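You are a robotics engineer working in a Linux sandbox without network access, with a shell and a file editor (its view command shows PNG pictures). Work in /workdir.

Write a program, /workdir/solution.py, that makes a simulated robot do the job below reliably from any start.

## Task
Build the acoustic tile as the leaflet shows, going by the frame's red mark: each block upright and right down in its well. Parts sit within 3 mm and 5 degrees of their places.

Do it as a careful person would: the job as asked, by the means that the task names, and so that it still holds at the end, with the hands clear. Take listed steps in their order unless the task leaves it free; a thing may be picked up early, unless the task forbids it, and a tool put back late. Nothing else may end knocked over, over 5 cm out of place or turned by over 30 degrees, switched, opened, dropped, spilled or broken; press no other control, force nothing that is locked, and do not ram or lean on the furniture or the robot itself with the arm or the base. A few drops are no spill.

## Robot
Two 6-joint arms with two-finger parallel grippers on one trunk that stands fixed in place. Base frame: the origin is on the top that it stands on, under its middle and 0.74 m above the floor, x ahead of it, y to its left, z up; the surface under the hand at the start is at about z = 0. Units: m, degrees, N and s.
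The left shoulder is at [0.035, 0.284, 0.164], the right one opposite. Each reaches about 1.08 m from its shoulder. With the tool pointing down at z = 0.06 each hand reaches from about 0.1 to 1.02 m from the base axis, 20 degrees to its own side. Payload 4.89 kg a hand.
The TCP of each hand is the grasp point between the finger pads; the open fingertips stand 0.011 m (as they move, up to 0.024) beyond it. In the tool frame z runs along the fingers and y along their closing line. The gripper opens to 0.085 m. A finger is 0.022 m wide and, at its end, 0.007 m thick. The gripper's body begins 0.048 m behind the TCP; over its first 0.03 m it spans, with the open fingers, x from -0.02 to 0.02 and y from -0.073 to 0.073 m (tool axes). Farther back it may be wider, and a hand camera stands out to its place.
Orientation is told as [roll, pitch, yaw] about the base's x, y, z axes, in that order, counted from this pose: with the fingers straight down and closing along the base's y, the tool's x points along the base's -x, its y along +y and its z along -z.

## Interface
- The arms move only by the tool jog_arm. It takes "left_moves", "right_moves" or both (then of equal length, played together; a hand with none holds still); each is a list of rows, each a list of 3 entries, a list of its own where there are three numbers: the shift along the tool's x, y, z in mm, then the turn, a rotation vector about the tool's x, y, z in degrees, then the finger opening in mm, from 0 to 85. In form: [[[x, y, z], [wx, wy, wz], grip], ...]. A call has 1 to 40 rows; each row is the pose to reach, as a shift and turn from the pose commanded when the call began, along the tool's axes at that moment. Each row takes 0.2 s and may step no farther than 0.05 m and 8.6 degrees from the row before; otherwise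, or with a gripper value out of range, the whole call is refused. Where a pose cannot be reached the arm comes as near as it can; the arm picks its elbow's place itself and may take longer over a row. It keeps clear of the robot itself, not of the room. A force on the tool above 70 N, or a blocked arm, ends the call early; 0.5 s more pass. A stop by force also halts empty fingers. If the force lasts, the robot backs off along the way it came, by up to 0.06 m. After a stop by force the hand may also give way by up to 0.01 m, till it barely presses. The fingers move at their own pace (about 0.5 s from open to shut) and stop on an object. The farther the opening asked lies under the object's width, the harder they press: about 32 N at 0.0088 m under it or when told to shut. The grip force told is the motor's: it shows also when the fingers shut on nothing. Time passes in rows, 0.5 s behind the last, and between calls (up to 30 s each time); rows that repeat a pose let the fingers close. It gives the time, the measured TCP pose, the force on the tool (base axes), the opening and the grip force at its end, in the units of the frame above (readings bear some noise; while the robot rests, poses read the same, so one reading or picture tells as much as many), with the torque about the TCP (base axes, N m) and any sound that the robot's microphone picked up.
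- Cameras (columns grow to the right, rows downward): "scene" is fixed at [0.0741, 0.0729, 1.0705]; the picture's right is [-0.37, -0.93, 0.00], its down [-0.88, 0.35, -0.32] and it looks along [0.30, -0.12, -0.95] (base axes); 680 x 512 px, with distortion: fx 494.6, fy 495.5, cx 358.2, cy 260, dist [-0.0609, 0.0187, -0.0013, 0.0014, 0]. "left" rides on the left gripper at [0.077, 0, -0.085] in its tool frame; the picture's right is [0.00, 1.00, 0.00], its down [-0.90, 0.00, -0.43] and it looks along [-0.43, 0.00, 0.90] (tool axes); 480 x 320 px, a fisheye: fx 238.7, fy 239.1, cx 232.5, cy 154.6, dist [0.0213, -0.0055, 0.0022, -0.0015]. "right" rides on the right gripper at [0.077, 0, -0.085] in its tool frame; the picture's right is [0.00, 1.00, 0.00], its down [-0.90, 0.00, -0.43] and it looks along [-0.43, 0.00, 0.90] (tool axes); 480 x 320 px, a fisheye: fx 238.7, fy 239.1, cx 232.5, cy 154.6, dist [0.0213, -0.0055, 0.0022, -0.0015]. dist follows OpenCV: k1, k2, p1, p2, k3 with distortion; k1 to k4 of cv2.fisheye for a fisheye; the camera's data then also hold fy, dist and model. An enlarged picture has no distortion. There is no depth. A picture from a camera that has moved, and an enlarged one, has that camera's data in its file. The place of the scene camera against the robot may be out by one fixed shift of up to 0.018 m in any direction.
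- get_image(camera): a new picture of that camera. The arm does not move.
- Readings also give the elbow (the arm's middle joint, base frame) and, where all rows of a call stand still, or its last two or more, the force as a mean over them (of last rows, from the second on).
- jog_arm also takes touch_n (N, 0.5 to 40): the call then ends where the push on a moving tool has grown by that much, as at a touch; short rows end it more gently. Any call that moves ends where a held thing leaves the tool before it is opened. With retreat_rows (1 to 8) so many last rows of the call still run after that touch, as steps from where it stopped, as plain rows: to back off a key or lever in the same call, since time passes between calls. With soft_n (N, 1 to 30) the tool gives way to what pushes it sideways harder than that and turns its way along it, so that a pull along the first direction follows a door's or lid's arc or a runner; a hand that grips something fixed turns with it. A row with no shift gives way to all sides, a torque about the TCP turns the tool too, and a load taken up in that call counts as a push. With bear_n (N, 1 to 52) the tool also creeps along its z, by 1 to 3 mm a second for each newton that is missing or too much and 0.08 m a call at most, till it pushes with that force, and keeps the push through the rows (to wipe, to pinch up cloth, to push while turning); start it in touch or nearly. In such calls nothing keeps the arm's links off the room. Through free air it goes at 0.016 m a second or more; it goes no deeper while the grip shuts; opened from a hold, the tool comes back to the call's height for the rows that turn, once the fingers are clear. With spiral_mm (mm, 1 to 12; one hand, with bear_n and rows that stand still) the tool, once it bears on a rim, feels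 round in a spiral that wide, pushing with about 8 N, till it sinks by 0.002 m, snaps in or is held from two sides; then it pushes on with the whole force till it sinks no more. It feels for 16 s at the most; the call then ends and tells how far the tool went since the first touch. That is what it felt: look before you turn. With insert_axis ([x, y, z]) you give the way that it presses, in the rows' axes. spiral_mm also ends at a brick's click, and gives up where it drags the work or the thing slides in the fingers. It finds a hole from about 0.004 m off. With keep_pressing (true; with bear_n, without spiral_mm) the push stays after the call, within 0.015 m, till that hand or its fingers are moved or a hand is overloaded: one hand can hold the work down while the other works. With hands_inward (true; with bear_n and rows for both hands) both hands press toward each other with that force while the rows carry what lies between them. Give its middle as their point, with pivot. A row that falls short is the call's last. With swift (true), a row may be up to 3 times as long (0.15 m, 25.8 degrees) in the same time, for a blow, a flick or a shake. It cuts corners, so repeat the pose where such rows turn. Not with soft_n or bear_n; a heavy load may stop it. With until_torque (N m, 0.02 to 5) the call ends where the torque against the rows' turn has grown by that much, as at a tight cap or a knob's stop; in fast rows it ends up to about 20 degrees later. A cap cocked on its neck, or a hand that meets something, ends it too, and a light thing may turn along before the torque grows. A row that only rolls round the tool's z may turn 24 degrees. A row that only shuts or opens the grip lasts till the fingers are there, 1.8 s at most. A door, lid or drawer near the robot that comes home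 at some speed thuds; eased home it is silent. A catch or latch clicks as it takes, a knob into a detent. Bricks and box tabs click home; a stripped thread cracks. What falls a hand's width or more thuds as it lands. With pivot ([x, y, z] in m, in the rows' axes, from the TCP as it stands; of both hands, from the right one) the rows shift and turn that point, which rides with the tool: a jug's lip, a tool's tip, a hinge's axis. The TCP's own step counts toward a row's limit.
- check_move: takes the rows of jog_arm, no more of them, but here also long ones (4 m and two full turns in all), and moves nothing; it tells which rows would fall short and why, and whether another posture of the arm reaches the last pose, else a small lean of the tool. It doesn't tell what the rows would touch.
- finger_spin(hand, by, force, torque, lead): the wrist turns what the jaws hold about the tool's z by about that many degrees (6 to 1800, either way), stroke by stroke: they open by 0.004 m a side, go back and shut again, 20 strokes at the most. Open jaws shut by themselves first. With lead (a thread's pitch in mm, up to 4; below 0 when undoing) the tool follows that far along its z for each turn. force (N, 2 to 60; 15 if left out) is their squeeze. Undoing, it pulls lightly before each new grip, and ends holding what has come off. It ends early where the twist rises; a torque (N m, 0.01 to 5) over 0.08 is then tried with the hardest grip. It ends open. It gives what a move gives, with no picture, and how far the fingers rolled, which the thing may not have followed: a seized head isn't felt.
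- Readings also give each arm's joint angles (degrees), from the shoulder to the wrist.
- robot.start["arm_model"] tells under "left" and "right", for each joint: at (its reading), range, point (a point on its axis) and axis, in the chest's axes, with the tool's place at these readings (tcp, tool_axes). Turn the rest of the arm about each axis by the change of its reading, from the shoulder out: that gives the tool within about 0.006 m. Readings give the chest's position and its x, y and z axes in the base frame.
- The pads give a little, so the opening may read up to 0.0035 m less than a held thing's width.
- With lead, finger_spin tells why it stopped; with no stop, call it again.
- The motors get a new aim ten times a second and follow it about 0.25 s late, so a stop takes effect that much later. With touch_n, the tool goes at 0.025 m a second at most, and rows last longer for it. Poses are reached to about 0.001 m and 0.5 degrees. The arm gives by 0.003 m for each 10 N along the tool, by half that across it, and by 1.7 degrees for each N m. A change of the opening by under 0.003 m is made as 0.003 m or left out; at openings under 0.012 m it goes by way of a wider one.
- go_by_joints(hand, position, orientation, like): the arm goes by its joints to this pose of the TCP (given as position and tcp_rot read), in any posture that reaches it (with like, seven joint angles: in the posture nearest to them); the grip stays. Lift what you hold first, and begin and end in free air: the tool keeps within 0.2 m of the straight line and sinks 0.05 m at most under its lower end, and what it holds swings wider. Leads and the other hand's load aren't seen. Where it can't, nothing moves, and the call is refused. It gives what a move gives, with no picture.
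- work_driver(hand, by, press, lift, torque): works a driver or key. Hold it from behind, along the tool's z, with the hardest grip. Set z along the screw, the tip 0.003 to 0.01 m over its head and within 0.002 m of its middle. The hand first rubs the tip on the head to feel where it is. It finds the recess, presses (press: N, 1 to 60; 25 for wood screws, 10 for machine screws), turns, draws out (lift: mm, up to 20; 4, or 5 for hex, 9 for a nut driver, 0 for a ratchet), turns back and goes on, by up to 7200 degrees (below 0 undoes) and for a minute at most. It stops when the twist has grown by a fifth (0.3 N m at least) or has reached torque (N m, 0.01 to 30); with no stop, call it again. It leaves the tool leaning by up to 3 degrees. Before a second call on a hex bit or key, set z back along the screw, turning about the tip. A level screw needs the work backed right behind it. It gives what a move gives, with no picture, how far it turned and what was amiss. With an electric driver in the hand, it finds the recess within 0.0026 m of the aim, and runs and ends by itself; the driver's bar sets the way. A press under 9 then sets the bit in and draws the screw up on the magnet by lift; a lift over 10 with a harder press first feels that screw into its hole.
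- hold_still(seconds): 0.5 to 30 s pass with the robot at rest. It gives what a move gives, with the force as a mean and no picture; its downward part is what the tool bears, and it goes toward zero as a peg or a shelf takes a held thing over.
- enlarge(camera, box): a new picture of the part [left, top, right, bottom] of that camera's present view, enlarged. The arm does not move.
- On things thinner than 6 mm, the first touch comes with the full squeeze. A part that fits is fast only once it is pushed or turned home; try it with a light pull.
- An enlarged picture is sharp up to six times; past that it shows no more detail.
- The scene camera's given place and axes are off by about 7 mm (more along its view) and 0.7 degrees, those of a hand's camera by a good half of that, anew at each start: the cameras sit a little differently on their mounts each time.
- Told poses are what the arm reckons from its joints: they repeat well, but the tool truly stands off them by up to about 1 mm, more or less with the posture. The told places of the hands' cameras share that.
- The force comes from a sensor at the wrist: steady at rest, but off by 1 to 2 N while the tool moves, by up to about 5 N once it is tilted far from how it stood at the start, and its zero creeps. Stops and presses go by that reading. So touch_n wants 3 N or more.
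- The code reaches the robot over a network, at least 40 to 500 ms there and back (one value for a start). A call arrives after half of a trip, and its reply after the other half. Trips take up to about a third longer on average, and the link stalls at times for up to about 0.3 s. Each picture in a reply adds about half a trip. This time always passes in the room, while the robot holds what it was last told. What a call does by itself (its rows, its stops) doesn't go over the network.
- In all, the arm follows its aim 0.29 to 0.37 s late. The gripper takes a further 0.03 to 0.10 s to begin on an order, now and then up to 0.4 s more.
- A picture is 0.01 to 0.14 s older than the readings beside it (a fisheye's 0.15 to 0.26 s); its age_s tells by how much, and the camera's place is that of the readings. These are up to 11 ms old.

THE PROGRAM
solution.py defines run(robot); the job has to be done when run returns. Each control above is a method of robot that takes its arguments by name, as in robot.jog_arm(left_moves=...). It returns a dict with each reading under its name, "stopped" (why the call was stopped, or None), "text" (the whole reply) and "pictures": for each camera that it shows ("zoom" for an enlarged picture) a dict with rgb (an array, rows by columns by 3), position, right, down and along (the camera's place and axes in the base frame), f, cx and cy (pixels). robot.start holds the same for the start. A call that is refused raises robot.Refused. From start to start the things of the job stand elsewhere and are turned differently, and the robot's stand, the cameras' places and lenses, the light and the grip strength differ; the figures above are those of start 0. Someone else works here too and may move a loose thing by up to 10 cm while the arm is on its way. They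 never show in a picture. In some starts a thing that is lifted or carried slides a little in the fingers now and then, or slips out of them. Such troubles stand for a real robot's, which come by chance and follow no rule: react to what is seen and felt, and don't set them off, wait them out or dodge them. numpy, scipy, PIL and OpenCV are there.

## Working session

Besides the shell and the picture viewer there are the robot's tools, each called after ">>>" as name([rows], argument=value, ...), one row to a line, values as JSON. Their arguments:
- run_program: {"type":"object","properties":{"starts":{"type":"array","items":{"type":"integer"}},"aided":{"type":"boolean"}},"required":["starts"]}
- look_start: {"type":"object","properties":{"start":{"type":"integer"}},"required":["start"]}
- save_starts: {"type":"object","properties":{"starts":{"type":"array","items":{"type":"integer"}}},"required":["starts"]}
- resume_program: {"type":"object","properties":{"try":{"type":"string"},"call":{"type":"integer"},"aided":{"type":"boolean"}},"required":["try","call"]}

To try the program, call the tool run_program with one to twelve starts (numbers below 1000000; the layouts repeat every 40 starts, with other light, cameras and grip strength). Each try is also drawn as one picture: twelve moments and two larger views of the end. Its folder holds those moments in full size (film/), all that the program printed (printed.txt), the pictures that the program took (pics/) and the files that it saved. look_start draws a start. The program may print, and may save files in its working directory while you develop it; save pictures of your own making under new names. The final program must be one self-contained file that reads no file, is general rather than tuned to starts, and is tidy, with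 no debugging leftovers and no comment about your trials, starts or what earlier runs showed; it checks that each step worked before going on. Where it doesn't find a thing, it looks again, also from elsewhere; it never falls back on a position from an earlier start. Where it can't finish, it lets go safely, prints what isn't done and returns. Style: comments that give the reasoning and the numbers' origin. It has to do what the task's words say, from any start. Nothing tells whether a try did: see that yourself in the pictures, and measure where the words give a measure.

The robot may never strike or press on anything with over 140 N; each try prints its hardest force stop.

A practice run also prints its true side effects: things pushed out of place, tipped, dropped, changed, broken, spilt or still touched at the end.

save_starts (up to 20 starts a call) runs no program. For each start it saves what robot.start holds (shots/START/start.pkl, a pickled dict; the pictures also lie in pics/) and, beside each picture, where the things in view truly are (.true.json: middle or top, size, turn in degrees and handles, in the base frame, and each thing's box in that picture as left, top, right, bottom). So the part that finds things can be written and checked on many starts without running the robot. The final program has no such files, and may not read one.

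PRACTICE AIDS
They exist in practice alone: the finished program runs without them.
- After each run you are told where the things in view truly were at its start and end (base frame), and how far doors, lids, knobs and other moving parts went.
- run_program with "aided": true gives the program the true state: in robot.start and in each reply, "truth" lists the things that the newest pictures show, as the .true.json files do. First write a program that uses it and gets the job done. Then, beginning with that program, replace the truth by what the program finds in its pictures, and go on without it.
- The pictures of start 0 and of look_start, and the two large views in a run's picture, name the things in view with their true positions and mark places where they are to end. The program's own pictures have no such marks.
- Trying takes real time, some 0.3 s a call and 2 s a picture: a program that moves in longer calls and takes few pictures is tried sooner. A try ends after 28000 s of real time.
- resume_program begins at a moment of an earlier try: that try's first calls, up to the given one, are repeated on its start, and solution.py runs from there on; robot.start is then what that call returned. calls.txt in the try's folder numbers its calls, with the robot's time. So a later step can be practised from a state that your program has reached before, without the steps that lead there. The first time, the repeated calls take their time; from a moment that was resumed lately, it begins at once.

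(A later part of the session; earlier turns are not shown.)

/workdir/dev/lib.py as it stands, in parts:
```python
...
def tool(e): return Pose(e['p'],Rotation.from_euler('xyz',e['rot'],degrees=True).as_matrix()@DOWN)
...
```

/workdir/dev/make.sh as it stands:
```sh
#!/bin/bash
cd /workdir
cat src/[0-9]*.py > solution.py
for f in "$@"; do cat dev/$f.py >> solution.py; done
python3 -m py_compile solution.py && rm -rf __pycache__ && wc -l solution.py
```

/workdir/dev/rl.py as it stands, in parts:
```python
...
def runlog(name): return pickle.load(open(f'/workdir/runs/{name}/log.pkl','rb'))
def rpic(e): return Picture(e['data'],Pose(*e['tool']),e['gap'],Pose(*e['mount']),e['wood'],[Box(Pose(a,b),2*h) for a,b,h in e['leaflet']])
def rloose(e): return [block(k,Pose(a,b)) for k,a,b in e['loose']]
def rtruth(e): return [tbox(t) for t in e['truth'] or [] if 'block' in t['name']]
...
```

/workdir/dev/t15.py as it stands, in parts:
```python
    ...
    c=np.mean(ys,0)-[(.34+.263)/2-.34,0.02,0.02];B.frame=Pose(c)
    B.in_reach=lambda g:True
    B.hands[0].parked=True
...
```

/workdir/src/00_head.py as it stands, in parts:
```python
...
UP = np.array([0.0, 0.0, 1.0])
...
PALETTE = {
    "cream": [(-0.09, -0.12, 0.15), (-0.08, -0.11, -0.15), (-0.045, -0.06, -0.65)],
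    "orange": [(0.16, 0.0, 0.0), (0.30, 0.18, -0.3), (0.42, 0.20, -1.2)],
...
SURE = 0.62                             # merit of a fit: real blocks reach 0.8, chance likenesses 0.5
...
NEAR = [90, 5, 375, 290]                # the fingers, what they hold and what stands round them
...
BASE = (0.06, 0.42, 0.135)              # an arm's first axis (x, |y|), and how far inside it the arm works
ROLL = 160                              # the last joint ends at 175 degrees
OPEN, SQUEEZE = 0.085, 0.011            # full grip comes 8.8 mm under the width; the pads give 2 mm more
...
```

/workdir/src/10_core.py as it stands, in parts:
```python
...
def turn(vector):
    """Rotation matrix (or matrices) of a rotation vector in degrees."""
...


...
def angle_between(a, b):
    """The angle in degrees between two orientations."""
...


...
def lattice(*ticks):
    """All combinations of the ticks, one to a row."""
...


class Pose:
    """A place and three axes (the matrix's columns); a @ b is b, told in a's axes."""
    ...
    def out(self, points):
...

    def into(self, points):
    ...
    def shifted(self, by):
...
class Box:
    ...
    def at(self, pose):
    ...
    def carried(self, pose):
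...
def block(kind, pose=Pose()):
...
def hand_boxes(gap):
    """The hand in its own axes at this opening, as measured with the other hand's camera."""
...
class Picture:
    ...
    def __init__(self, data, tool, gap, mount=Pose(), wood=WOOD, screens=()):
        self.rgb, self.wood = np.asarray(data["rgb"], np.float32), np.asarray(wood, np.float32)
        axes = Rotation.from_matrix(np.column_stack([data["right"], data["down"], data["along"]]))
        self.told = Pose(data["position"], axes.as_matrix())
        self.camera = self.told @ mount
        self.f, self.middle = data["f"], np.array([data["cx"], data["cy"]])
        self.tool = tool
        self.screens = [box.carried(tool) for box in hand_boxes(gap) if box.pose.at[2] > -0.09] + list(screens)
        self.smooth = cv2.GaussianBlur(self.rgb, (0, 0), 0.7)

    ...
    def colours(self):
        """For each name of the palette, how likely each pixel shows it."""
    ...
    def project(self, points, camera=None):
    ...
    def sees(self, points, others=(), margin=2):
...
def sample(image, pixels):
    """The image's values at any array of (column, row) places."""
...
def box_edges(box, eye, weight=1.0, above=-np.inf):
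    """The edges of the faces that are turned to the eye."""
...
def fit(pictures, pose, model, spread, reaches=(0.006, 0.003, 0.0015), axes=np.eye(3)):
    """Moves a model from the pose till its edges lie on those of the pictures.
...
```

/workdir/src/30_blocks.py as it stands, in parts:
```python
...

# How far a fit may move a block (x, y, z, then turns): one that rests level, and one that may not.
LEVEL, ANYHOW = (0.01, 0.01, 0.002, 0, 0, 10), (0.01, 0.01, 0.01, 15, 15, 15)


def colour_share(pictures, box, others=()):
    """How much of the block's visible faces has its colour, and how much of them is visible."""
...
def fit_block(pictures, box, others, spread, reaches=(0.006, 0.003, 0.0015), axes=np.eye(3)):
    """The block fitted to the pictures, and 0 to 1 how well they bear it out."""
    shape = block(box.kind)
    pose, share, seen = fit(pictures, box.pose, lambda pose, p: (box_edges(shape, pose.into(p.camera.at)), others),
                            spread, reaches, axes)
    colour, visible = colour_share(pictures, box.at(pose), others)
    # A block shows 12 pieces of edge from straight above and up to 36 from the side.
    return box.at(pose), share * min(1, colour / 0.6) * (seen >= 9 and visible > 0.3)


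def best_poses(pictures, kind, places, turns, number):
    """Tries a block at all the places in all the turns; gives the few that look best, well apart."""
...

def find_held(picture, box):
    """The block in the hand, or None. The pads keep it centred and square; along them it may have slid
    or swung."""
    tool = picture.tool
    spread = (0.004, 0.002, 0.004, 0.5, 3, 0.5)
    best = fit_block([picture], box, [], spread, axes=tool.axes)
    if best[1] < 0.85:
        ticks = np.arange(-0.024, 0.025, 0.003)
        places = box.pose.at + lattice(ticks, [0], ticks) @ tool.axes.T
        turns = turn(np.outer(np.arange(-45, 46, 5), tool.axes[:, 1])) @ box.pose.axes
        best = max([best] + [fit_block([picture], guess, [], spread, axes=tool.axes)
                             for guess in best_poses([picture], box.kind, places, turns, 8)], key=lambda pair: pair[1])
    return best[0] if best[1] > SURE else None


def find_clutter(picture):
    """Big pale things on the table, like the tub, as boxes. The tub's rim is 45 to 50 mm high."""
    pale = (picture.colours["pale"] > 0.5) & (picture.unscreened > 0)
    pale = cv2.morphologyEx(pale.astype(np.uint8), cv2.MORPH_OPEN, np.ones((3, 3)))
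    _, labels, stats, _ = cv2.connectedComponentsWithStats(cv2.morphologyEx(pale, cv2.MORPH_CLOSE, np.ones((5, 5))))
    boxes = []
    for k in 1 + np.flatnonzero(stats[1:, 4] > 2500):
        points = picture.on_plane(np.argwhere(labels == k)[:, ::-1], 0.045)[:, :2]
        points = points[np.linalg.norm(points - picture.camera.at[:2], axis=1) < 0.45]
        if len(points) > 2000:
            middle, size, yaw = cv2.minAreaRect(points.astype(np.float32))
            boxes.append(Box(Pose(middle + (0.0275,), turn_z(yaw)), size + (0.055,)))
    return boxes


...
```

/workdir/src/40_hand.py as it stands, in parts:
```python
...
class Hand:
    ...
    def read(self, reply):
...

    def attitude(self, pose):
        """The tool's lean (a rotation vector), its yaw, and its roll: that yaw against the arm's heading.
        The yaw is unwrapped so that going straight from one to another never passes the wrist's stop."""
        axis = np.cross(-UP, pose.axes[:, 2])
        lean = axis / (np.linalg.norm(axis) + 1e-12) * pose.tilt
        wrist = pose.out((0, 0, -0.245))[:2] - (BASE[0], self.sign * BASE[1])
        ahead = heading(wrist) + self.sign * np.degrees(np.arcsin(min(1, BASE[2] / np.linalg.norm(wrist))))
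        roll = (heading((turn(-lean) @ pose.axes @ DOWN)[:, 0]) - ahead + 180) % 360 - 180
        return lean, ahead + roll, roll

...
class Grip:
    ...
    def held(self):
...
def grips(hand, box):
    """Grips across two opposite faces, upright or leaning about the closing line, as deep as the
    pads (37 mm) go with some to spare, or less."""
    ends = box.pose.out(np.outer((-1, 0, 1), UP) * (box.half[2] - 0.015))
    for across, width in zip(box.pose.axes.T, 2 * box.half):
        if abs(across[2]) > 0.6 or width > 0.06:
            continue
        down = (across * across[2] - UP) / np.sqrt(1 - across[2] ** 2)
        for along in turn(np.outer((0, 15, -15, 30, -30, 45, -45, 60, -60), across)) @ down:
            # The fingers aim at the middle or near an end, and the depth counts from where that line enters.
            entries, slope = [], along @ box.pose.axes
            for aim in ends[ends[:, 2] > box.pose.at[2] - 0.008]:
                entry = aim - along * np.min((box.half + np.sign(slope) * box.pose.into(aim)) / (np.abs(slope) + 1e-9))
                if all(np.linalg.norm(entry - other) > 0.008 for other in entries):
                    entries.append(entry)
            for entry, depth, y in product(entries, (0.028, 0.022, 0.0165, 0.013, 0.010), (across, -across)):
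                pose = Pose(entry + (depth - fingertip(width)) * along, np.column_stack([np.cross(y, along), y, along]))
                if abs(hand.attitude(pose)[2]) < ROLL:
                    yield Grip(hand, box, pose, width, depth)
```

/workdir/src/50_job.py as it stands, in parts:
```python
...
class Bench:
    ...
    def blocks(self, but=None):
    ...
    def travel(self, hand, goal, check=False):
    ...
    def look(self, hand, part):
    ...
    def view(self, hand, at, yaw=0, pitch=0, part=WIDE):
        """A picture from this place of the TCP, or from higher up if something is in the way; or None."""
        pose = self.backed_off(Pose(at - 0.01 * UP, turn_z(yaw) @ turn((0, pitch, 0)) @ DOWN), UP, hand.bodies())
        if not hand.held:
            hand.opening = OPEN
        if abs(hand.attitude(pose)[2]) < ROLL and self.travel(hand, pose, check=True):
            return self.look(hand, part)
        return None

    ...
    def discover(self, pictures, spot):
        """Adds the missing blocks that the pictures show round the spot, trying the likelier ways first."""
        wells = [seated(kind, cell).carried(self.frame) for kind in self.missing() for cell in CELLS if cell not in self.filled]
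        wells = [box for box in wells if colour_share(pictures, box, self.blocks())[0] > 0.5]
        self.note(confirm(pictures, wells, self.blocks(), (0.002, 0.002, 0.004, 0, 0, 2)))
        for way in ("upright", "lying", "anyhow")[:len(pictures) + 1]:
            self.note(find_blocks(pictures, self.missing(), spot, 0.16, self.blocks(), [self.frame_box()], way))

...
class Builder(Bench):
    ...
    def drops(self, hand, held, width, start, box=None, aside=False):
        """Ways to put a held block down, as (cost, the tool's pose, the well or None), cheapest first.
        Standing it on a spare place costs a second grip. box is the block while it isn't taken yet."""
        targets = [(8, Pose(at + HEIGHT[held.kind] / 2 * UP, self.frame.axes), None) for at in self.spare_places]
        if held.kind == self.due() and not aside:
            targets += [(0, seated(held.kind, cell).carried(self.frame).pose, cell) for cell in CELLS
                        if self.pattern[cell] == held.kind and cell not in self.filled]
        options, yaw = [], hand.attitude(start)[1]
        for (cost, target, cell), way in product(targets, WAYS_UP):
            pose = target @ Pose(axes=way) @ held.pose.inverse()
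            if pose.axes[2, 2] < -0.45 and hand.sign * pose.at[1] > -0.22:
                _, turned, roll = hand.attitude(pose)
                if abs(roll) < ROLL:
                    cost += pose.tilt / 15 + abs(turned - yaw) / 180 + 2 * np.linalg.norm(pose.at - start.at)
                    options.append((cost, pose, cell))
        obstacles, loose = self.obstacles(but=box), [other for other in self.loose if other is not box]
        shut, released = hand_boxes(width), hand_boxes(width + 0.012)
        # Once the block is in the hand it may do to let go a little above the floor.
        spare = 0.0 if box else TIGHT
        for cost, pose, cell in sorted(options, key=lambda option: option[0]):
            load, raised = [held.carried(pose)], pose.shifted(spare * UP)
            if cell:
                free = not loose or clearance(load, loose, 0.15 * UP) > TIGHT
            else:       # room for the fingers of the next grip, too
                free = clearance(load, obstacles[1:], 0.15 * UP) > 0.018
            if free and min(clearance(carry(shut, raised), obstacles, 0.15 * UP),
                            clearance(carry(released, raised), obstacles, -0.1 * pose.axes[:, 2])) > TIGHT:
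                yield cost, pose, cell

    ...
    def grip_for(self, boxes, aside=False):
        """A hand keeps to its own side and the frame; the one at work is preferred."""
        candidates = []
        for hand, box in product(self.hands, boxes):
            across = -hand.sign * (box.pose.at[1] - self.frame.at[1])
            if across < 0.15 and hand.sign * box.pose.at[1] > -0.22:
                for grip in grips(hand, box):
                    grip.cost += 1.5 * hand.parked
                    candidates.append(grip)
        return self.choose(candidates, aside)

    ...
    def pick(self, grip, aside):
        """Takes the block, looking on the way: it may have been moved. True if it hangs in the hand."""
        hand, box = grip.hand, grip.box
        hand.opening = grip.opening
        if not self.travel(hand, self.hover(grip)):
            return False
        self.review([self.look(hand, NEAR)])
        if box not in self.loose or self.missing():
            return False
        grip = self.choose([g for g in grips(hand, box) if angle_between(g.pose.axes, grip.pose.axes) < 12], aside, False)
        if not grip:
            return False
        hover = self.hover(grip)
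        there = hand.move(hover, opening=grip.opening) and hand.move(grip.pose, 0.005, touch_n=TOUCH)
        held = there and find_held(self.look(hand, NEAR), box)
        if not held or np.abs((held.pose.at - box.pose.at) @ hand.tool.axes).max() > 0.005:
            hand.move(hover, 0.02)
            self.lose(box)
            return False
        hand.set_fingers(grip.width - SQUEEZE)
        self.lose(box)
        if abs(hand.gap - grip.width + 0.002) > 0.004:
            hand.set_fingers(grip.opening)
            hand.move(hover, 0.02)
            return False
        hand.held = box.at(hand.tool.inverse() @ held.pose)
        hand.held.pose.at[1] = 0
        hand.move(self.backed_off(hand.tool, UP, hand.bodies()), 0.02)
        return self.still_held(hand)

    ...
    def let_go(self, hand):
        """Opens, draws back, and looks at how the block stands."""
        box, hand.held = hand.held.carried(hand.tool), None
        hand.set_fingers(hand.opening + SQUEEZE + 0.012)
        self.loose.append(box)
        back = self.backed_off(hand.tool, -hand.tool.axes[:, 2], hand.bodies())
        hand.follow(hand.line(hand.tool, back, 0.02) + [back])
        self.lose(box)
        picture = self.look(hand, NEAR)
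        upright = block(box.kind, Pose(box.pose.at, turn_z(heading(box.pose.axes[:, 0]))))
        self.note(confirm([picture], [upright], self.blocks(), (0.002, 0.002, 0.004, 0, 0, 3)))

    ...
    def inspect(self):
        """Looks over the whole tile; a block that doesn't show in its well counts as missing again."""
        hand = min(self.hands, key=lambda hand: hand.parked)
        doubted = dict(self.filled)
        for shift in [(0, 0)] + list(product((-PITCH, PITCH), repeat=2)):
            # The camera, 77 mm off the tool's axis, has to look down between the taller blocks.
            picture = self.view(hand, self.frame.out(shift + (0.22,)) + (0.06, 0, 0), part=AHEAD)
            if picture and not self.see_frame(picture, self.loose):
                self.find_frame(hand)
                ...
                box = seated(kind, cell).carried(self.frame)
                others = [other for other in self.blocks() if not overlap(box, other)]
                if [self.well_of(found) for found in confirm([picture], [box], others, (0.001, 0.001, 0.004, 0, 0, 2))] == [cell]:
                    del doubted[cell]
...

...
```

```bash
cd /workdir && python3 - <<'EOF'
p='/workdir/src/10_core.py';s=open(p).read()
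s=s.replace('''        self.screens = [box.carried(tool) for box in hand_boxes(gap) if box.pose.at[2] > -0.09] + list(screens)''','''        # The fingers count as 5 mm wider open, or their margin would cover the edges of what they hold.
        self.screens = [box.carried(tool) for box in hand_boxes(gap + 0.005) if box.pose.at[2] > -0.09] + list(screens)''')
open(p,'w').write(s)
p='/workdir/src/30_blocks.py';s=open(p).read()
a=s.index('def find_held');b=s.index('def find_clutter')
s=s[:a]+'''def find_held(picture, box):
    """The block in the hand, or None. The pads keep it centred and square; along them it may have slid
    or swung. Only two of its faces show, so a pose far from the expected one has to fit much better."""
    axes = picture.tool.axes

    def tried(guess):
        found, merit = fit_block([picture], guess, [], IN_HAND, axes=axes)
        moved = np.linalg.norm(found.pose.at - box.pose.at) / 0.15 + angle_between(found.pose.axes, box.pose.axes) / 150
        return merit - moved, merit, found

    best = tried(box)
    if best[1] < 0.85:
        ticks = np.arange(-0.024, 0.025, 0.003)
        places = box.pose.at + lattice(ticks, [0], ticks) @ axes.T
        turns = turn(np.outer(np.arange(-40, 41, 5), axes[:, 1])) @ box.pose.axes
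        guesses = [box.at(box.pose.shifted(-slide * UP)) for slide in (0.005, 0.01, 0.015)]
        guesses += best_poses([picture], box.kind, places, turns, 8)
        best = max([best] + [tried(guess) for guess in guesses], key=lambda entry: entry[0])
    return best[2] if best[1] > SURE else None


'''+s[b:]
s=s.replace('''# How far a fit may move a block (x, y, z, then turns): one that rests level, and one that may not.
LEVEL, ANYHOW = (0.01, 0.01, 0.002, 0, 0, 10), (0.01, 0.01, 0.01, 15, 15, 15)
''','''# How far a fit may move a block: along x, y and z, then about them.
LEVEL = (0.01, 0.01, 0.002, 0, 0, 10)               # one that rests on the table or a tray
ANYHOW = (0.01, 0.01, 0.01, 15, 15, 15)             # one that has fallen on something
IN_WELL = (0.002, 0.002, 0.004, 0, 0, 2)
IN_HAND = (0.004, 0.002, 0.004, 0.5, 3, 0.5)        # in the tool's axes
''')
open(p,'w').write(s)
p='/workdir/src/50_job.py';s=open(p).read()
s=s.replace("(0.002, 0.002, 0.004, 0, 0, 2)","IN_WELL").replace("(0.002, 0.002, 0.004, 0, 0, 3)","IN_WELL").replace("(0.001, 0.001, 0.004, 0, 0, 2)","IN_WELL")
s=s.replace('''        held = there and find_held(self.look(hand, NEAR), box)
        if not held or np.abs((held.pose.at - box.pose.at) @ hand.tool.axes).max() > 0.005:''','''        held, merit = fit_block([self.look(hand, NEAR)], box, self.blocks(but=box), IN_HAND, axes=hand.tool.axes)
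        if not there or merit < SURE or np.linalg.norm(held.pose.at - box.pose.at) > 0.005:''')
s=s.replace('''            if pose.axes[2, 2] < -0.45 and hand.sign * pose.at[1] > -0.22:
                _, turned, roll = hand.attitude(pose)
                if abs(roll) < ROLL:
                    cost += pose.tilt / 15 + abs(turned - yaw) / 180 + 2 * np.linalg.norm(pose.at - start.at)
                    options.append((cost, pose, cell))''','''            if hand.may_reach(pose):
                cost += pose.tilt / 15 + abs(hand.attitude(pose)[1] - yaw) / 180 + 2 * np.linalg.norm(pose.at - start.at)
                options.append((cost, pose, cell))''')
s=s.replace("if across < 0.15 and hand.sign * box.pose.at[1] > -0.22:","if across < 0.15:")
s=s.replace("if abs(hand.attitude(pose)[2]) < ROLL and self.travel(hand, pose, check=True):","if hand.may_reach(pose) and self.travel(hand, pose, check=True):")
open(p,'w').write(s)
p='/workdir/src/40_hand.py';s=open(p).read()
s=s.replace('''    def attitude(self, pose):''','''    def wrist(self, pose):
        """Where the wrist, 0.245 m behind the TCP, stands from the arm's first axis (x, y)."""
        return pose.out((0, 0, -0.245))[:2] - (BASE[0], self.sign * BASE[1])

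    def may_reach(self, pose):
        """A quick sieve before check_move is asked: the fingers point down rather than level, the wrist
        is off the upper arm and off its stop, and the hand is not over on the other arm's side."""
        return (pose.axes[2, 2] < -0.45 and np.linalg.norm(self.wrist(pose)) > FOLDED
                and self.sign * pose.at[1] > -0.22 and abs(self.attitude(pose)[2]) < ROLL)

    def attitude(self, pose):''')
s=s.replace("        wrist = pose.out((0, 0, -0.245))[:2] - (BASE[0], self.sign * BASE[1])\n        ahead","        wrist = self.wrist(pose)\n        ahead")
s=s.replace("(0, 15, -15, 30, -30, 45, -45, 60, -60)","(0, 10, -10, 22, -22, 34, -34, 45, -45, 58, -58)").replace("(0.028, 0.022, 0.0165, 0.013, 0.010)","(0.028, 0.022, 0.0165, 0.013, 0.0115, 0.0098)")
s=s.replace("if abs(hand.attitude(pose)[2]) < ROLL:\n                    yield","if hand.may_reach(pose):\n                    yield")
open(p,'w').write(s)
p='/workdir/src/00_head.py';s=open(p).read()
s=s.replace('''ROLL = 160 ''','''FOLDED = 0.233                          # with its wrist nearer to that axis, an arm meets itself (by check_move)
ROLL = 160 ''')
open(p,'w').write(s)
EOF
cat > dev/t16.py <<'EOF'
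exec(open('/workdir/dev/rl.py').read())
for e in runlog('009_start0'):
    if e['n'] in (48,61,74,79):
        p=rpic(e)
        b=block(e['held'][0],p.tool@Pose(*e['held'][1:])) if e['held'] else min(rloose(e),key=lambda b:np.linalg.norm(b.pose.at-p.tool.at))
        pose,share,seen=fit([p],b.pose,lambda pose,p:(box_edges(block(b.kind),pose.into(p.camera.at)),[]),IN_HAND,axes=p.tool.axes)
        t=min(rtruth(e),key=lambda t:np.linalg.norm(t.pose.at-pose.at))
        print(e['n'],round(share,2),seen,np.round(colour_share([p],b.at(pose)),2),((pose.at-t.pose.at)*1000).round(1),round(pose.tilt,1))
EOF
python3 dev/t16.py; sed -i 's/B.in_reach=lambda g:True/B.in_reach=lambda g:True;B.spare_places=[b.pose.at*(1,1,0)+TRAY*UP for b in B.loose]/' dev/t15.py; python3 dev/t15.py 0 1 4 7 25 34 | cut -c1-200
```

```text
48 1.0 19 [0.47 1.  ] [ 0.7 -0.6 -0.5] 0.2
61 1.0 19 [0.46 1.  ] [ 0.7 -0.5 -0.4] 0.4
74 1.0 19 [0.48 1.  ] [ 0.5 -0.7 -0.1] 0.1
79 1.0 19 [0.34 1.  ] [ 0.5 -0.6 -0.9] 0.2
0 [ 0.34 -0.    0.  ] 10.3 rcr y6>-0 t0 d13 o49 r3 | rcr y-5>-0 t10 d11 o56 r19 | lcr y5>-0 t0 d13 o49 r3 | lcr y0>0 t10 d11 o56 r19 | lor y-2>-0 t0 d28 o56 r25 | lor y1>-0 t0 d28 o56 r25 | ror y-4>-0
1 [0.34 0.05 0.  ] 10.8 rcr y6>0 t0 d13 o49 r3 | rcr y-5>-0 t10 d11 o56 r19 | lcr y5>-0 t0 d13 o49 r3 | lcr y0>-0 t10 d11 o56 r19 | lor y-2>-0 t0 d28 o56 r25 | lor y1>-0 t0 d28 o56 r25 | ror y-4>0 t0 
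4 [ 0.34 -0.05  0.  ] 6.9 rcr y6>0 t0 d13 o49 r3 | rcr y-5>-0 t10 d11 o56 r19 | lcr y5>-0 t0 d13 o49 r3 | lcr y0>-0 t10 d11 o56 r19 | lor y-2>-0 t0 d28 o56 r25 | lor y1>-0 t0 d28 o56 r25 | ror y-4>-0 
7 [0.34 0.1  0.  ] 6.0 rcr y-5>-0 t0 d13 o56 r20 | rcr y6>-0 t0 d13 o49 r3 | lcr y5>-0 t0 d13 o49 r3 | lcr y90>90 t10 d11 o56 r11 | lor y1>-0 t0 d28 o56 r25 | lor y-2>-0 t10 d28 o56 r23 | ror y-4>-0 t
25 [ 0.29 -0.05  0.  ] 6.1 rcr y6>-0 t0 d13 o49 r3 | lcr y5>-0 t0 d13 o49 r3 | lcr y0>-0 t22 d9 o56 r19 | rcr y-5>-0 t22 d9 o56 r13 | ror y-4>-0 t10 d28 o56 r23 | lor y-2>-0 t0 d28 o56 r25 | lor y1>-0
34 [ 0.291 -0.052  0.   ] 10.3 rcr y7>0 t0 d13 o49 r3 | lcr y5>-0 t0 d13 o49 r3 | lcr y0>-0 t22 d9 o56 r19 | rcr y-4>-0 t22 d9 o56 r14 | ror y4>-0 t0 d17 o56 r8 | ror y-3>-0 t10 d28 o56 r23 | lor y-1>
```

```bash
cd /workdir && cat > dev/tones.py <<'EOF'
exec(open('/workdir/dev/rl.py').read())
def tones(p):
    lg=np.log(cv2.GaussianBlur(p.rgb,(0,0),1.2)+6)-np.log(p.wood+6);g=p.smooth.mean(2)+6
    return np.dstack([lg[...,0]-lg[...,1],lg[...,1]-lg[...,2],np.log(g/np.percentile(g,75))])
if __name__=='__main__':
  for name in sys.argv[1:]:
    for e in runlog(name):
        if not e['truth'] or e['n']<34: continue
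        p=rpic(e);T=tones(p);B=rtruth(e)
        for b in B:
            if np.linalg.norm((b.pose.at-p.tool.at)[:2])>0.1: continue
            o=[x for x in B if x is not b];eye=b.pose.into(p.camera.at)
            for k in range(3):
                if abs(eye[k])-b.half[k]<0.12*np.linalg.norm(eye): continue
                g=b.pose.out(lattice(*[[np.sign(eye[k])] if i==k else np.linspace(-.6,.6,4) for i in range(3)])*b.half);g=g[p.sees(g,o)]
                if len(g)<8: continue
                sh=sample(p.colours[b.kind],p.project(g)).mean()
                if sh<0.6: print(name,e['n'],b.kind,'top' if k==2 else 'side',round(sh,2),np.median(sample(T,p.project(g)),0).round(2),np.median(sample(p.smooth,p.project(g)),0).round())
EOF
python3 dev/tones.py 009_start0
```

```text
009_start0 34 cream side 0.53 [-0.07 -0.14 -0.64] [79. 72. 65.]
009_start0 34 orange side 0.27 [ 0.17 -0.11 -1.13] [61. 38. 31.]
009_start0 45 cream side 0.48 [-0.03 -0.   -0.53] [71. 62. 44.]
009_start0 48 cream side 0.42 [-0.04  0.   -0.41] [81. 71. 52.]
009_start0 48 cream top 0.51 [-0.05 -0.03 -0.27] [92. 83. 63.]
009_start0 52 orange side 0.57 [ 0.35  0.07 -1.35] [50. 28. 18.]
009_start0 58 cream side 0.52 [-0.03 -0.01 -0.54] [73. 63. 45.]
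009_start0 61 cream side 0.42 [-0.04  0.   -0.41] [75. 66. 49.]
009_start0 61 cream top 0.49 [-0.04 -0.02 -0.25] [88. 79. 60.]
009_start0 71 cream side 0.48 [-0.03 -0.01 -0.54] [66. 58. 42.]
009_start0 74 cream side 0.43 [-0.04 -0.   -0.43] [81. 70. 52.]
009_start0 74 cream top 0.51 [-0.05 -0.03 -0.28] [92. 82. 63.]
009_start0 79 cream side 0.0 [ 0.06  0.11 -0.4 ] [106.  84.  56.]
009_start0 83 cream side 0.0 [ 0.06  0.14 -0.68] [86. 68. 43.]
```

```bash
cd /workdir && python3 - <<'EOF'
p='/workdir/src/00_head.py';s=open(p).read()
s=s.replace('(-0.08, -0.11, -0.15), (-0.045, -0.06, -0.65)]','(-0.08, -0.11, -0.15), (-0.045, -0.06, -0.65), (-0.05, -0.03, -0.35)]')
open(p,'w').write(s)
p='/workdir/src/30_blocks.py';s=open(p).read()
s=s.replace('''    return box.at(pose), share * min(1, colour / 0.6) * (seen >= 9 and visible > 0.3)''','''    # In shadow, cream takes on the colour of the wood round it: only its top may show as cream.
    needed = 0.35 if box.kind == "cream" else 0.6
    return box.at(pose), share * min(1, colour / needed) * (seen >= 9 and visible > 0.3)''')
open(p,'w').write(s)
EOF
python3 dev/t16.py; python3 dev/t9.py 2>&1 | grep -E "FALSE|MISS" | cut -c1-220; dev/make.sh debug
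```

```text
48 1.0 19 [0.63 1.  ] [ 0.7 -0.6 -0.5] 0.2
61 1.0 19 [0.62 1.  ] [ 0.7 -0.5 -0.4] 0.4
74 1.0 19 [0.63 1.  ] [ 0.5 -0.7 -0.1] 0.1
79 1.0 19 [0.37 1.  ] [ 0.5 -0.6 -0.9] 0.2
    mid 6 [4.6 1.5] 0.88 FALSE [('cream', array([0.572, 0.115, 0.018]), np.float64(0.63)), ('cream', array([ 0.566, -0.125,  0.018]), np.float64(0.56))]  [] 1.6
    right_survey 8 [5.  0.7] 0.92 FALSE [('cream', array([ 0.593, -0.157,  0.018]), np.float64(0.65))]  [] 2.3
    mid 5 [2.3 2.4] 0.79 FALSE [('cream', array([0.586, 0.057, 0.018]), np.float64(0.79))]  [] 1.2
    mid 5 [3. 1.] 0.88 FALSE [('cream', array([ 0.594, -0.051,  0.018]), np.float64(0.75)), ('cream', array([ 0.537, -0.123,  0.017]), np.float64(0.73))]  [] 1.3
    left_survey 8 [4.2 1.6] 0.85 FALSE [('cream', array([0.579, 0.146, 0.017]), np.float64(0.67))]  [] 1.0
    mid 3 [4.6 0.6] 0.92 FALSE [('cream', array([0.582, 0.179, 0.017]), np.float64(0.63)), ('blue', array([0.426, 0.284, 0.038]), np.float64(0.44))]  [] 2.2
    right_survey 8 [3.9 1.1] 0.8 FALSE [('cream', array([ 0.569, -0.149,  0.018]), np.float64(0.68)), ('cream', array([ 0.452, -0.454,  0.018]), np.float64(0.33))]  [] 1.9
    mid 3 [3.8 1.6] 0.94 FALSE [('cream', array([ 0.565, -0.101,  0.018]), np.float64(0.76)), ('cream', array([0.564, 0.128, 0.019]), np.float64(0.75))]  [] 2.1
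    left_tray 8 [2.9 1.4] 0.84 FALSE [('cream', array([0.529, 0.118, 0.017]), np.float64(0.75))]  [] 0.9
    mid 5 [2.6 3.8] 0.83 FALSE [('cream', array([ 0.555, -0.101,  0.017]), np.float64(0.7)), ('cream', array([0.513, 0.129, 0.018]), np.float64(0.72))]  [] 1.1
    mid 5 [2.6 1. ] 0.79 FALSE [('cream', array([ 0.538, -0.198,  0.018]), np.float64(0.79)), ('cream', array([ 0.479, -0.165,  0.018]), np.float64(0.69)), ('cream', array([0.508, 0.074, 0.017]), np.float64(0.62))]  [] 1
1394 solution.py
```

>>> run_program(starts=[0,1], aided=true)

```text
start 0: the program ran to its end; ended at 2527 s after 1180 calls; force stops 0; side effects: none; picture: runs/011_start0/film.png
truly, at the start (base frame, m): cream block middle [0.34, 0.31, 0.02], turned -85.0 degrees; cream block middle [0.263, 0.39, 0.02], turned -90.0 degrees; cream block middle [0.34, -0.23, 0.02], turned -84.0 degrees; cream block middle [0.263, -0.39, 0.02], turned -95.0 degrees; orange block middle [0.34, 0.39, 0.03], turned -89.0 degrees; orange block middle [0.263, 0.23, 0.03], turned -92.0 degrees; orange block middle [0.34, -0.39, 0.03], turned -86.0 degrees; orange block middle [0.263, -0.23, 0.03], turned -94.0 degrees; blue block middle [0.417, 0.31, 0.04], turned -86.0 degrees; blue block middle [0.34, 0.23, 0.04], turned -89.0 degrees; blue block middle [0.417, -0.23, 0.04], turned -85.0 degrees; blue block middle [0.34, -0.31, 0.04], turned -90.0 degrees; brown block middle [0.417, 0.39, 0.05], turned -91.0 degrees; brown block middle [0.417, 0.23, 0.05], turned -87.0 degrees; brown block middle [0.417, -0.31, 0.05], turned -84.0 degrees; brown block middle [0.417, -0.39, 0.05], turned -92.0 degrees
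truly, at the end (base frame, m): cream block middle [0.317, 0.067, 0.031], turned -90.0 degrees; cream block middle [0.362, 0.022, 0.031], turned -90.0 degrees; cream block middle [0.356, -0.256, 0.02], turned -81.0 degrees; cream block middle [0.273, -0.067, 0.031], turned -90.0 degrees; orange block middle [0.34, 0.39, 0.03], turned -89.0 degrees; orange block middle [0.263, 0.23, 0.03], turned -92.0 degrees; orange block middle [0.34, -0.39, 0.03], turned -86.0 degrees; orange block middle [0.263, -0.23, 0.03], turned -94.0 degrees; blue block middle [0.417, 0.31, 0.04], turned -86.0 degrees; blue block middle [0.34, 0.23, 0.04], turned -89.0 degrees; blue block middle [0.417, -0.23, 0.04], turned -85.0 degrees; blue block middle [0.34, -0.31, 0.04], turned -90.0 degrees; brown block middle [0.417, 0.39, 0.05], turned -91.0 degrees; brown block middle [0.417, 0.23, 0.05], turned -87.0 degrees; brown block middle [0.417, -0.311, 0.05], turned -90.0 degrees; brown block middle [0.417, -0.39, 0.05], turned -92.0 degrees
109, 0.0893] [1.3, 1.0, 1.0] 0.04
[2412.6 #1120]   lowered [-0.5, 0.8, -0.8] 0.1 [1.3, 1.0, 1.0] 0.04
[2416.1 #1123]   let go; filled 3 loose 13  
[2416.1 #1123] plan  0.2s None
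[2416.1 #1124] plan ASIDE 10.3s right brown@[417.7, -311.3, 48.9] tilt0.0 yaw0 cost 8.9 tilt 0 yaw 0 open 56 held [0.0, 0.0, 39.6]
[2437.8 #1131]   picked 0.04
[2439.8 #1134]   held moved [-0.1, -0.2, 0.1] turn 0.3 merit 1.00 in tool [-0.5, -0.2, 40.1] ERR[1.1, -0.2, -1.0] truetilt 0
[2446.6 #1138] STOP stopped in row 9 (right hand): the force on the tool changed by as much as was asked; the commanded pose now lies on the row's lin [0.4182, -0.3118, 0.0892] [0.7, 0.3, 1.4] 0.04
[2446.6 #1138]   lowered [0.8, 0.3, -0.9] 0.2 [0.7, 0.3, 1.4] 0.04
[2450.2 #1141]   let go; filled 3 loose 13  
[2450.2 #1141] plan  0.3s None
[2450.2 #1142] plan ASIDE 10.8s right brown@[418.7, -312.5, 49.4] tilt0.0 yaw0 cost 8.9 tilt 0 yaw 0 open 56 held [0.0, 0.0, 39.6]
[2472.6 #1149]   picked 0.04
[2474.6 #1152]   held moved [-0.2, -0.4, 0.1] turn 0.2 merit 1.00 in tool [-0.3, -0.4, 40.2] ERR[0.5, -0.1, -0.6] truetilt 0
[2482.9 #1157] STOP stopped in row 9 (right hand): the force on the tool changed by as much as was asked; the commanded pose now lies on the row's lin [0.4181, -0.3115, 0.0896] [0.2, 0.6, 1.6] 0.04
[2482.9 #1157]   lowered [0.5, 0.2, -0.6] 0.4 [0.2, 0.6, 1.6] 0.04
[2486.5 #1160]   let go; filled 3 loose 13  
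[2486.5 #1160] plan  0.3s None
[2486.5 #1161] plan ASIDE 11.4s right brown@[418.7, -311.8, 49.0] tilt0.0 yaw0 cost 8.9 tilt 0 yaw 0 open 56 held [0.0, 0.0, 39.6]
[2509.4 #1168]   picked 0.04
[2511.4 #1171]   held moved [-0.2, -0.7, 0.3] turn 0.2 merit 0.96 in tool [0.1, -0.7, 40.2] ERR[0.8, -0.7, -1.0] truetilt 0
[2519.3 #1176] STOP stopped in row 9 (right hand): the force on the tool changed by as much as was asked; the commanded pose now lies on the row's lin [0.4175, -0.3111, 0.0895] [0.8, 0.1, 1.8] 0.04
[2519.3 #1176]   lowered [-0.4, 0.6, -0.7] 0.2 [0.8, 0.1, 1.8] 0.04
[2522.9 #1179]   let go; filled 3 loose 13  
Not finished: too many moves went wrong. Still to do (rows from the red mark, columns from the right): blue in row 1, column 2; orange in row 1, column 3; brown in row 1, column 4; brown in row 2, column 1; orange in row 2, column 2; blue in row 2, column 3; orange in row 3, column 1; brown in row 3, column 2; blue in row 3, column 4; blue in row 4, column 1; cream in row 4, column 2; brown in row 4, column 3; orange in row 4, column 4.
[2526.4 #1180] real 4862 cpu 1011

start 1: the program ran to its end; ended at 1669 s after 982 calls; force stops 0; side effects: none; picture: runs/011_start1/film.png
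truly, at the start (base frame, m): cream block middle [0.34, 0.36, 0.02], turned -85.0 degrees; cream block middle [0.263, 0.44, 0.02], turned -90.0 degrees; cream block middle [0.34, -0.18, 0.02], turned -84.0 degrees; cream block middle [0.263, -0.34, 0.02], turned -95.0 degrees; orange block middle [0.34, 0.44, 0.03], turned -89.0 degrees; orange block middle [0.263, 0.28, 0.03], turned -92.0 degrees; orange block middle [0.34, -0.34, 0.03], turned -86.0 degrees; orange block middle [0.263, -0.18, 0.03], turned -94.0 degrees; blue block middle [0.417, 0.36, 0.04], turned -86.0 degrees; blue block middle [0.34, 0.28, 0.04], turned -89.0 degrees; blue block middle [0.417, -0.18, 0.04], turned -85.0 degrees; blue block middle [0.34, -0.26, 0.04], turned -90.0 degrees; brown block middle [0.431, 0.445, 0.05], turned 75.0 degrees; brown block middle [0.417, 0.28, 0.05], turned -87.0 degrees; brown block middle [0.417, -0.26, 0.05], turned -84.0 degrees; brown block middle [0.417, -0.34, 0.05], turned -92.0 degrees
truly, at the end (base frame, m): cream block middle [0.318, 0.117, 0.031], turned -91.0 degrees; cream block middle [0.362, 0.072, 0.031], turned -90.0 degrees; cream block middle [0.407, 0.027, 0.031], turned -90.0 degrees; cream block middle [0.273, -0.017, 0.031], turned -90.0 degrees; orange block middle [0.407, 0.117, 0.041], turned -90.0 degrees; orange block middle [0.273, 0.073, 0.041], turned -90.0 degrees; orange block middle [0.318, 0.028, 0.041], turned -90.0 degrees; orange block middle [0.363, -0.016, 0.041], turned -90.0 degrees; blue block middle [0.318, 0.072, 0.051], turned -90.0 degrees; blue block middle [0.362, 0.117, 0.051], turned -90.0 degrees; blue block middle [0.273, 0.028, 0.051], turned -90.0 degrees; blue block middle [0.407, -0.016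, 0.051], turned -90.0 degrees; brown block middle [0.273, 0.117, 0.061], turned 90.0 degrees; brown block middle [0.407, 0.073, 0.061], turned -90.0 degrees; brown block middle [0.318, -0.016, 0.061], turned -90.0 degrees; brown block middle [0.363, 0.028, 0.061], turned -89.0 degrees
 at its end (1 is at the shoulder); short by 0.002 m and 71.0 degrees; another posture of the arm reaches the last pose
[1530.5 #904]   discover 1 0.1s [] [(0, 0)]
[1530.5 #904] SEARCHED, missing []
[1534.1 #907]   frame [340.6, 51.2, 0.1] -0.1 share 0.94 seen 270
[1537.8 #910]   frame [340.8, 51.0, -0.1] -0.1 share 0.91 seen 256
[1541.4 #913]   frame [340.3, 51.1, -0.1] -0.1 share 0.90 seen 257
[1545.1 #916]   frame [340.9, 51.4, -0.3] -0.1 share 0.88 seen 206
[1548.5 #919]   frame [340.5, 51.5, -0.2] 0.0 share 0.90 seen 201
[1548.5 #919] inspected 15
[1548.5 #919] SEARCH ['brown'] [0.2737312  0.11822154 0.        ]
[1552.3 #922]   discover 1 0.4s [] []
[1557.7 #925]   discover 2 3.1s [] [(0, 3)]
[1557.7 #925] SEARCHED, missing []
[1565.9 #928]   frame [340.5, 51.1, 0.0] -0.1 share 0.92 seen 271
[1569.5 #931]   frame [341.0, 51.0, -0.2] -0.1 share 0.92 seen 259
[1573.2 #934]   frame [340.4, 51.0, -0.3] -0.1 share 0.88 seen 257
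[1576.8 #937]   frame [340.8, 51.4, -0.0] -0.0 share 0.91 seen 206
[1580.2 #940]   frame [340.3, 51.2, -0.1] 0.1 share 0.90 seen 196
[1580.2 #940] inspected 15
[1580.2 #940] SEARCH ['brown'] [0.27344826 0.11786032 0.        ]
[1583.9 #943]   discover 1 0.4s [] []
[1589.3 #946]   discover 2 3.1s [] [(0, 3)]
[1589.3 #946] SEARCHED, missing []
[1597.3 #949]   frame [340.7, 51.3, 0.1] -0.1 share 0.91 seen 271
[1601.0 #952]   frame [340.7, 50.9, -0.4] -0.1 share 0.93 seen 246
[1604.6 #955]   frame [340.7, 51.0, -0.2] -0.1 share 0.89 seen 257
[1608.3 #958]   frame [340.8, 51.3, -0.3] -0.0 share 0.91 seen 203
[1611.8 #961]   frame [340.6, 51.3, -0.0] 0.0 share 0.90 seen 200
[1611.8 #961] inspected 13
[1611.8 #961] SEARCH ['cream', 'brown'] [0.27384319 0.11800999 0.        ]
[1615.6 #964]   discover 1 1.2s [] [(1, 0)]
[1621.8 #967]   discover 2 4.6s [] [(0, 3)]
[1621.8 #968] check: left hand would fall short: row 13 (row 13: joint 6 at its end (1 is at the shoulder); short by 0.002 m and 61.0 degrees; another posture of the arm reaches the last pose
[1631.8 #971]   discover 1 1.4s [] []
[1638.2 #974]   discover 2 4.4s [] []
[1650.7 #978]   discover 3 6.3s [] []
[1661.9 #981]   discover 1 0.1s ['cream@[272.1, -16.6, 33.9] tilt0.0 yaw0 ERR[-0.9, 0.4, 2.9] truetilt 0'] []
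[1661.9 #981] SEARCHED, missing []
[1661.9 #981] plan  1.2s None
[1661.9 #981] plan  1.2s None
Not finished: no cream block was found that a hand can take. Still to do (rows from the red mark, columns from the right): cream in row 1, column 1.
[1669.3 #982] real 3060 cpu 268
```

```bash
cd /workdir; grep -v "^\[.*STOP.*changed by as much" runs/011_start0/printed.txt | cut -c1-190 | sed -n 4,62p
```

```text
[  53.2 #31] calibrated right [-2.9, 2.6, -3.2] [160. 134. 101.] frame [340.4, -1.2, 0.0] -0.4
[  59.0 #34] survey 16 missing [] cr bl or br br or bl cr or br cr bl bl cr br or clutter 1
[  59.0 #35] plan  3.0s right cream@[262.6, -390.9, 20.0] tilt0.0 yaw85 cost 4.2 tilt 10 yaw -5 open 56 held [0.0, 0.0, 26.4]
[  76.2 #42]   picked 0.04
[  80.4 #45]   held moved [-0.3, -0.3, -0.4] turn 0.5 merit 0.89 in tool [-0.3, -0.3, 27.1] ERR[0.7, -0.4, 0.2] truetilt 1
[  80.4 #45]   frame [341.0, -1.1, -0.4] -0.4 share 1.00 seen 27
[  88.6 #50]   lowered [0.1, -0.1, 0.2] 0.4 [0.8, 0.7, 2.0] 0.04
[  91.9 #53]   let go; filled 1 loose 15  
[  99.9 #55] plan  2.9s left cream@[340.0, 308.8, 18.5] tilt0.0 yaw5 cost 5.2 tilt 0 yaw 5 open 49 held [0.0, 0.0, 24.6]
[ 112.3 #62]   picked 0.04
[ 116.6 #65]   held moved [0.2, -0.0, -0.6] turn 0.1 merit 1.00 in tool [0.0, -0.0, 26.5] ERR[0.1, -0.1, -0.3] truetilt 0
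[ 116.6 #65]   frame [340.2, -0.5, -0.1] 0.1 share 0.98 seen 44
[ 122.6 #68]   lowered [-0.7, 0.2, 0.1] 0.3 [0.1, 0.1, 1.3] 0.04
[ 126.0 #71]   let go; filled 2 loose 14  
[ 126.0 #72] plan  1.7s left cream@[263.3, 390.1, 18.9] tilt0.0 yaw-0 cost 4.3 tilt 10 yaw -0 open 56 held [0.0, 0.0, 26.4]
[ 140.1 #79]   picked 0.04
[ 144.6 #82]   held moved [0.1, 0.2, 0.3] turn 0.2 merit 0.97 in tool [-0.2, 0.2, 26.6] ERR[0.1, -0.8, -1.0] truetilt 0
[ 144.6 #82]   frame [340.1, -0.5, 0.2] 0.1 share 1.00 seen 79
[ 153.8 #87]   lowered [0.3, -0.0, -0.5] 0.3 [-0.1, 0.5, 1.4] 0.04
[ 157.1 #90]   let go; filled 3 loose 13  
[ 163.4 #92] plan  1.2s right cream@[340.5, -231.9, 19.2] tilt0.0 yaw5 cost 6.7 tilt 10 yaw 5 open 49 held [0.0, 0.0, 26.4]
[ 167.4 #94]   GONE ['cream@[340.5, -231.9, 19.2] tilt0.0 yaw5']
[ 167.4 #94]   PICK FAILED 0.0488
[ 167.4 #94] SEARCH ['cream'] [ 0.34045329 -0.23190231  0.01923075]
[ 171.0 #97]   discover 1 0.6s ['cream@[355.5, -257.5, 19.9] tilt0.0 yaw7 ERR[-0.5, -1.5, -0.1] truetilt 0'] []
[ 171.0 #97] SEARCHED, missing []
[ 171.0 #97] plan  0.4s None
[ 171.0 #98] plan ASIDE 16.3s right brown@[418.9, -312.8, 46.5] tilt0.0 yaw5 cost 8.9 tilt 0 yaw 5 open 56 held [0.0, 0.0, 39.6]
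[ 200.9 #105]   picked 0.04
[ 202.9 #108]   held moved [-0.3, -0.4, 0.2] turn 0.2 merit 1.00 in tool [0.2, -0.4, 39.5] ERR[0.8, -0.9, -0.7] truetilt 0
[ 208.6 #111]   lowered [0.4, -0.5, -0.8] 0.2 [-0.2, 0.7, 1.1] 0.04
[ 212.2 #114]   let go; filled 3 loose 13  
[ 212.2 #114] plan  0.4s None
[ 212.2 #115] plan ASIDE 18.7s right brown@[417.9, -312.7, 49.2] tilt0.0 yaw0 cost 8.9 tilt 0 yaw 0 open 56 held [0.0, 0.0, 39.6]
[ 242.9 #122]   picked 0.04
[ 244.8 #125]   held moved [0.1, -0.2, 0.3] turn 0.2 merit 1.00 in tool [0.3, -0.2, 39.3] ERR[0.6, -0.3, -0.7] truetilt 1
[ 250.6 #128]   lowered [0.8, 0.2, -0.5] 0.5 [0.6, 0.4, 0.3] 0.04
[ 254.1 #131]   let go; filled 3 loose 13  
[ 254.1 #131] plan  0.4s None
[ 254.1 #132] plan ASIDE 19.4s right brown@[419.0, -311.8, 49.3] tilt0.0 yaw1 cost 8.9 tilt 0 yaw 1 open 56 held [0.0, 0.0, 39.6]
[ 285.3 #139]   picked 0.04
[ 287.3 #142]   held moved [0.5, -0.7, -0.1] turn 0.1 merit 1.00 in tool [1.1, -0.7, 39.2] ERR[0.9, -0.5, -0.8] truetilt 0
[ 294.1 #146]   lowered [-0.1, 0.0, -0.8] 0.4 [0.8, 0.2, 0.8] 0.04
[ 297.6 #149]   let go; filled 3 loose 13  
[ 297.6 #149] plan  0.4s None
[ 297.6 #150] plan ASIDE 15.4s right brown@[418.2, -312.3, 48.9] tilt0.0 yaw-0 cost 8.9 tilt 0 yaw -0 open 56 held [0.0, 0.0, 39.6]
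[ 325.1 #157]   picked 0.04
[ 327.1 #160]   held moved [-0.0, -0.7, 0.1] turn 0.1 merit 1.00 in tool [0.5, -0.7, 39.0] ERR[0.4, -0.5, -1.4] truetilt 0
[ 333.9 #164]   lowered [0.7, -0.2, -0.7] 0.3 [0.5, 0.3, 0.9] 0.04
[ 337.5 #167]   let go; filled 3 loose 13  
[ 337.5 #167] plan  0.4s None
[ 337.5 #168] plan ASIDE 12.5s right brown@[418.4, -311.9, 49.2] tilt0.0 yaw0 cost 8.9 tilt 0 yaw 0 open 56 held [0.0, 0.0, 39.6]
[ 361.5 #175]   picked 0.04
[ 363.4 #178]   held moved [-0.3, -0.4, 0.1] turn 0.2 merit 1.00 in tool [0.5, -0.4, 40.1] ERR[0.5, -0.2, -0.4] truetilt 0
[ 369.1 #181]   lowered [0.3, -0.2, -0.5] 0.3 [0.8, 0.6, 0.8] 0.04
[ 372.6 #184]   let go; filled 3 loose 13  
[ 372.6 #184] plan  0.4s None
[ 372.6 #185] plan ASIDE 18.9s right brown@[419.0, -312.6, 49.2] tilt0.0 yaw0 cost 8.9 tilt 0 yaw 0 open 56 held [0.0, 0.0, 39.6]
[ 403.4 #192]   picked 0.04
```

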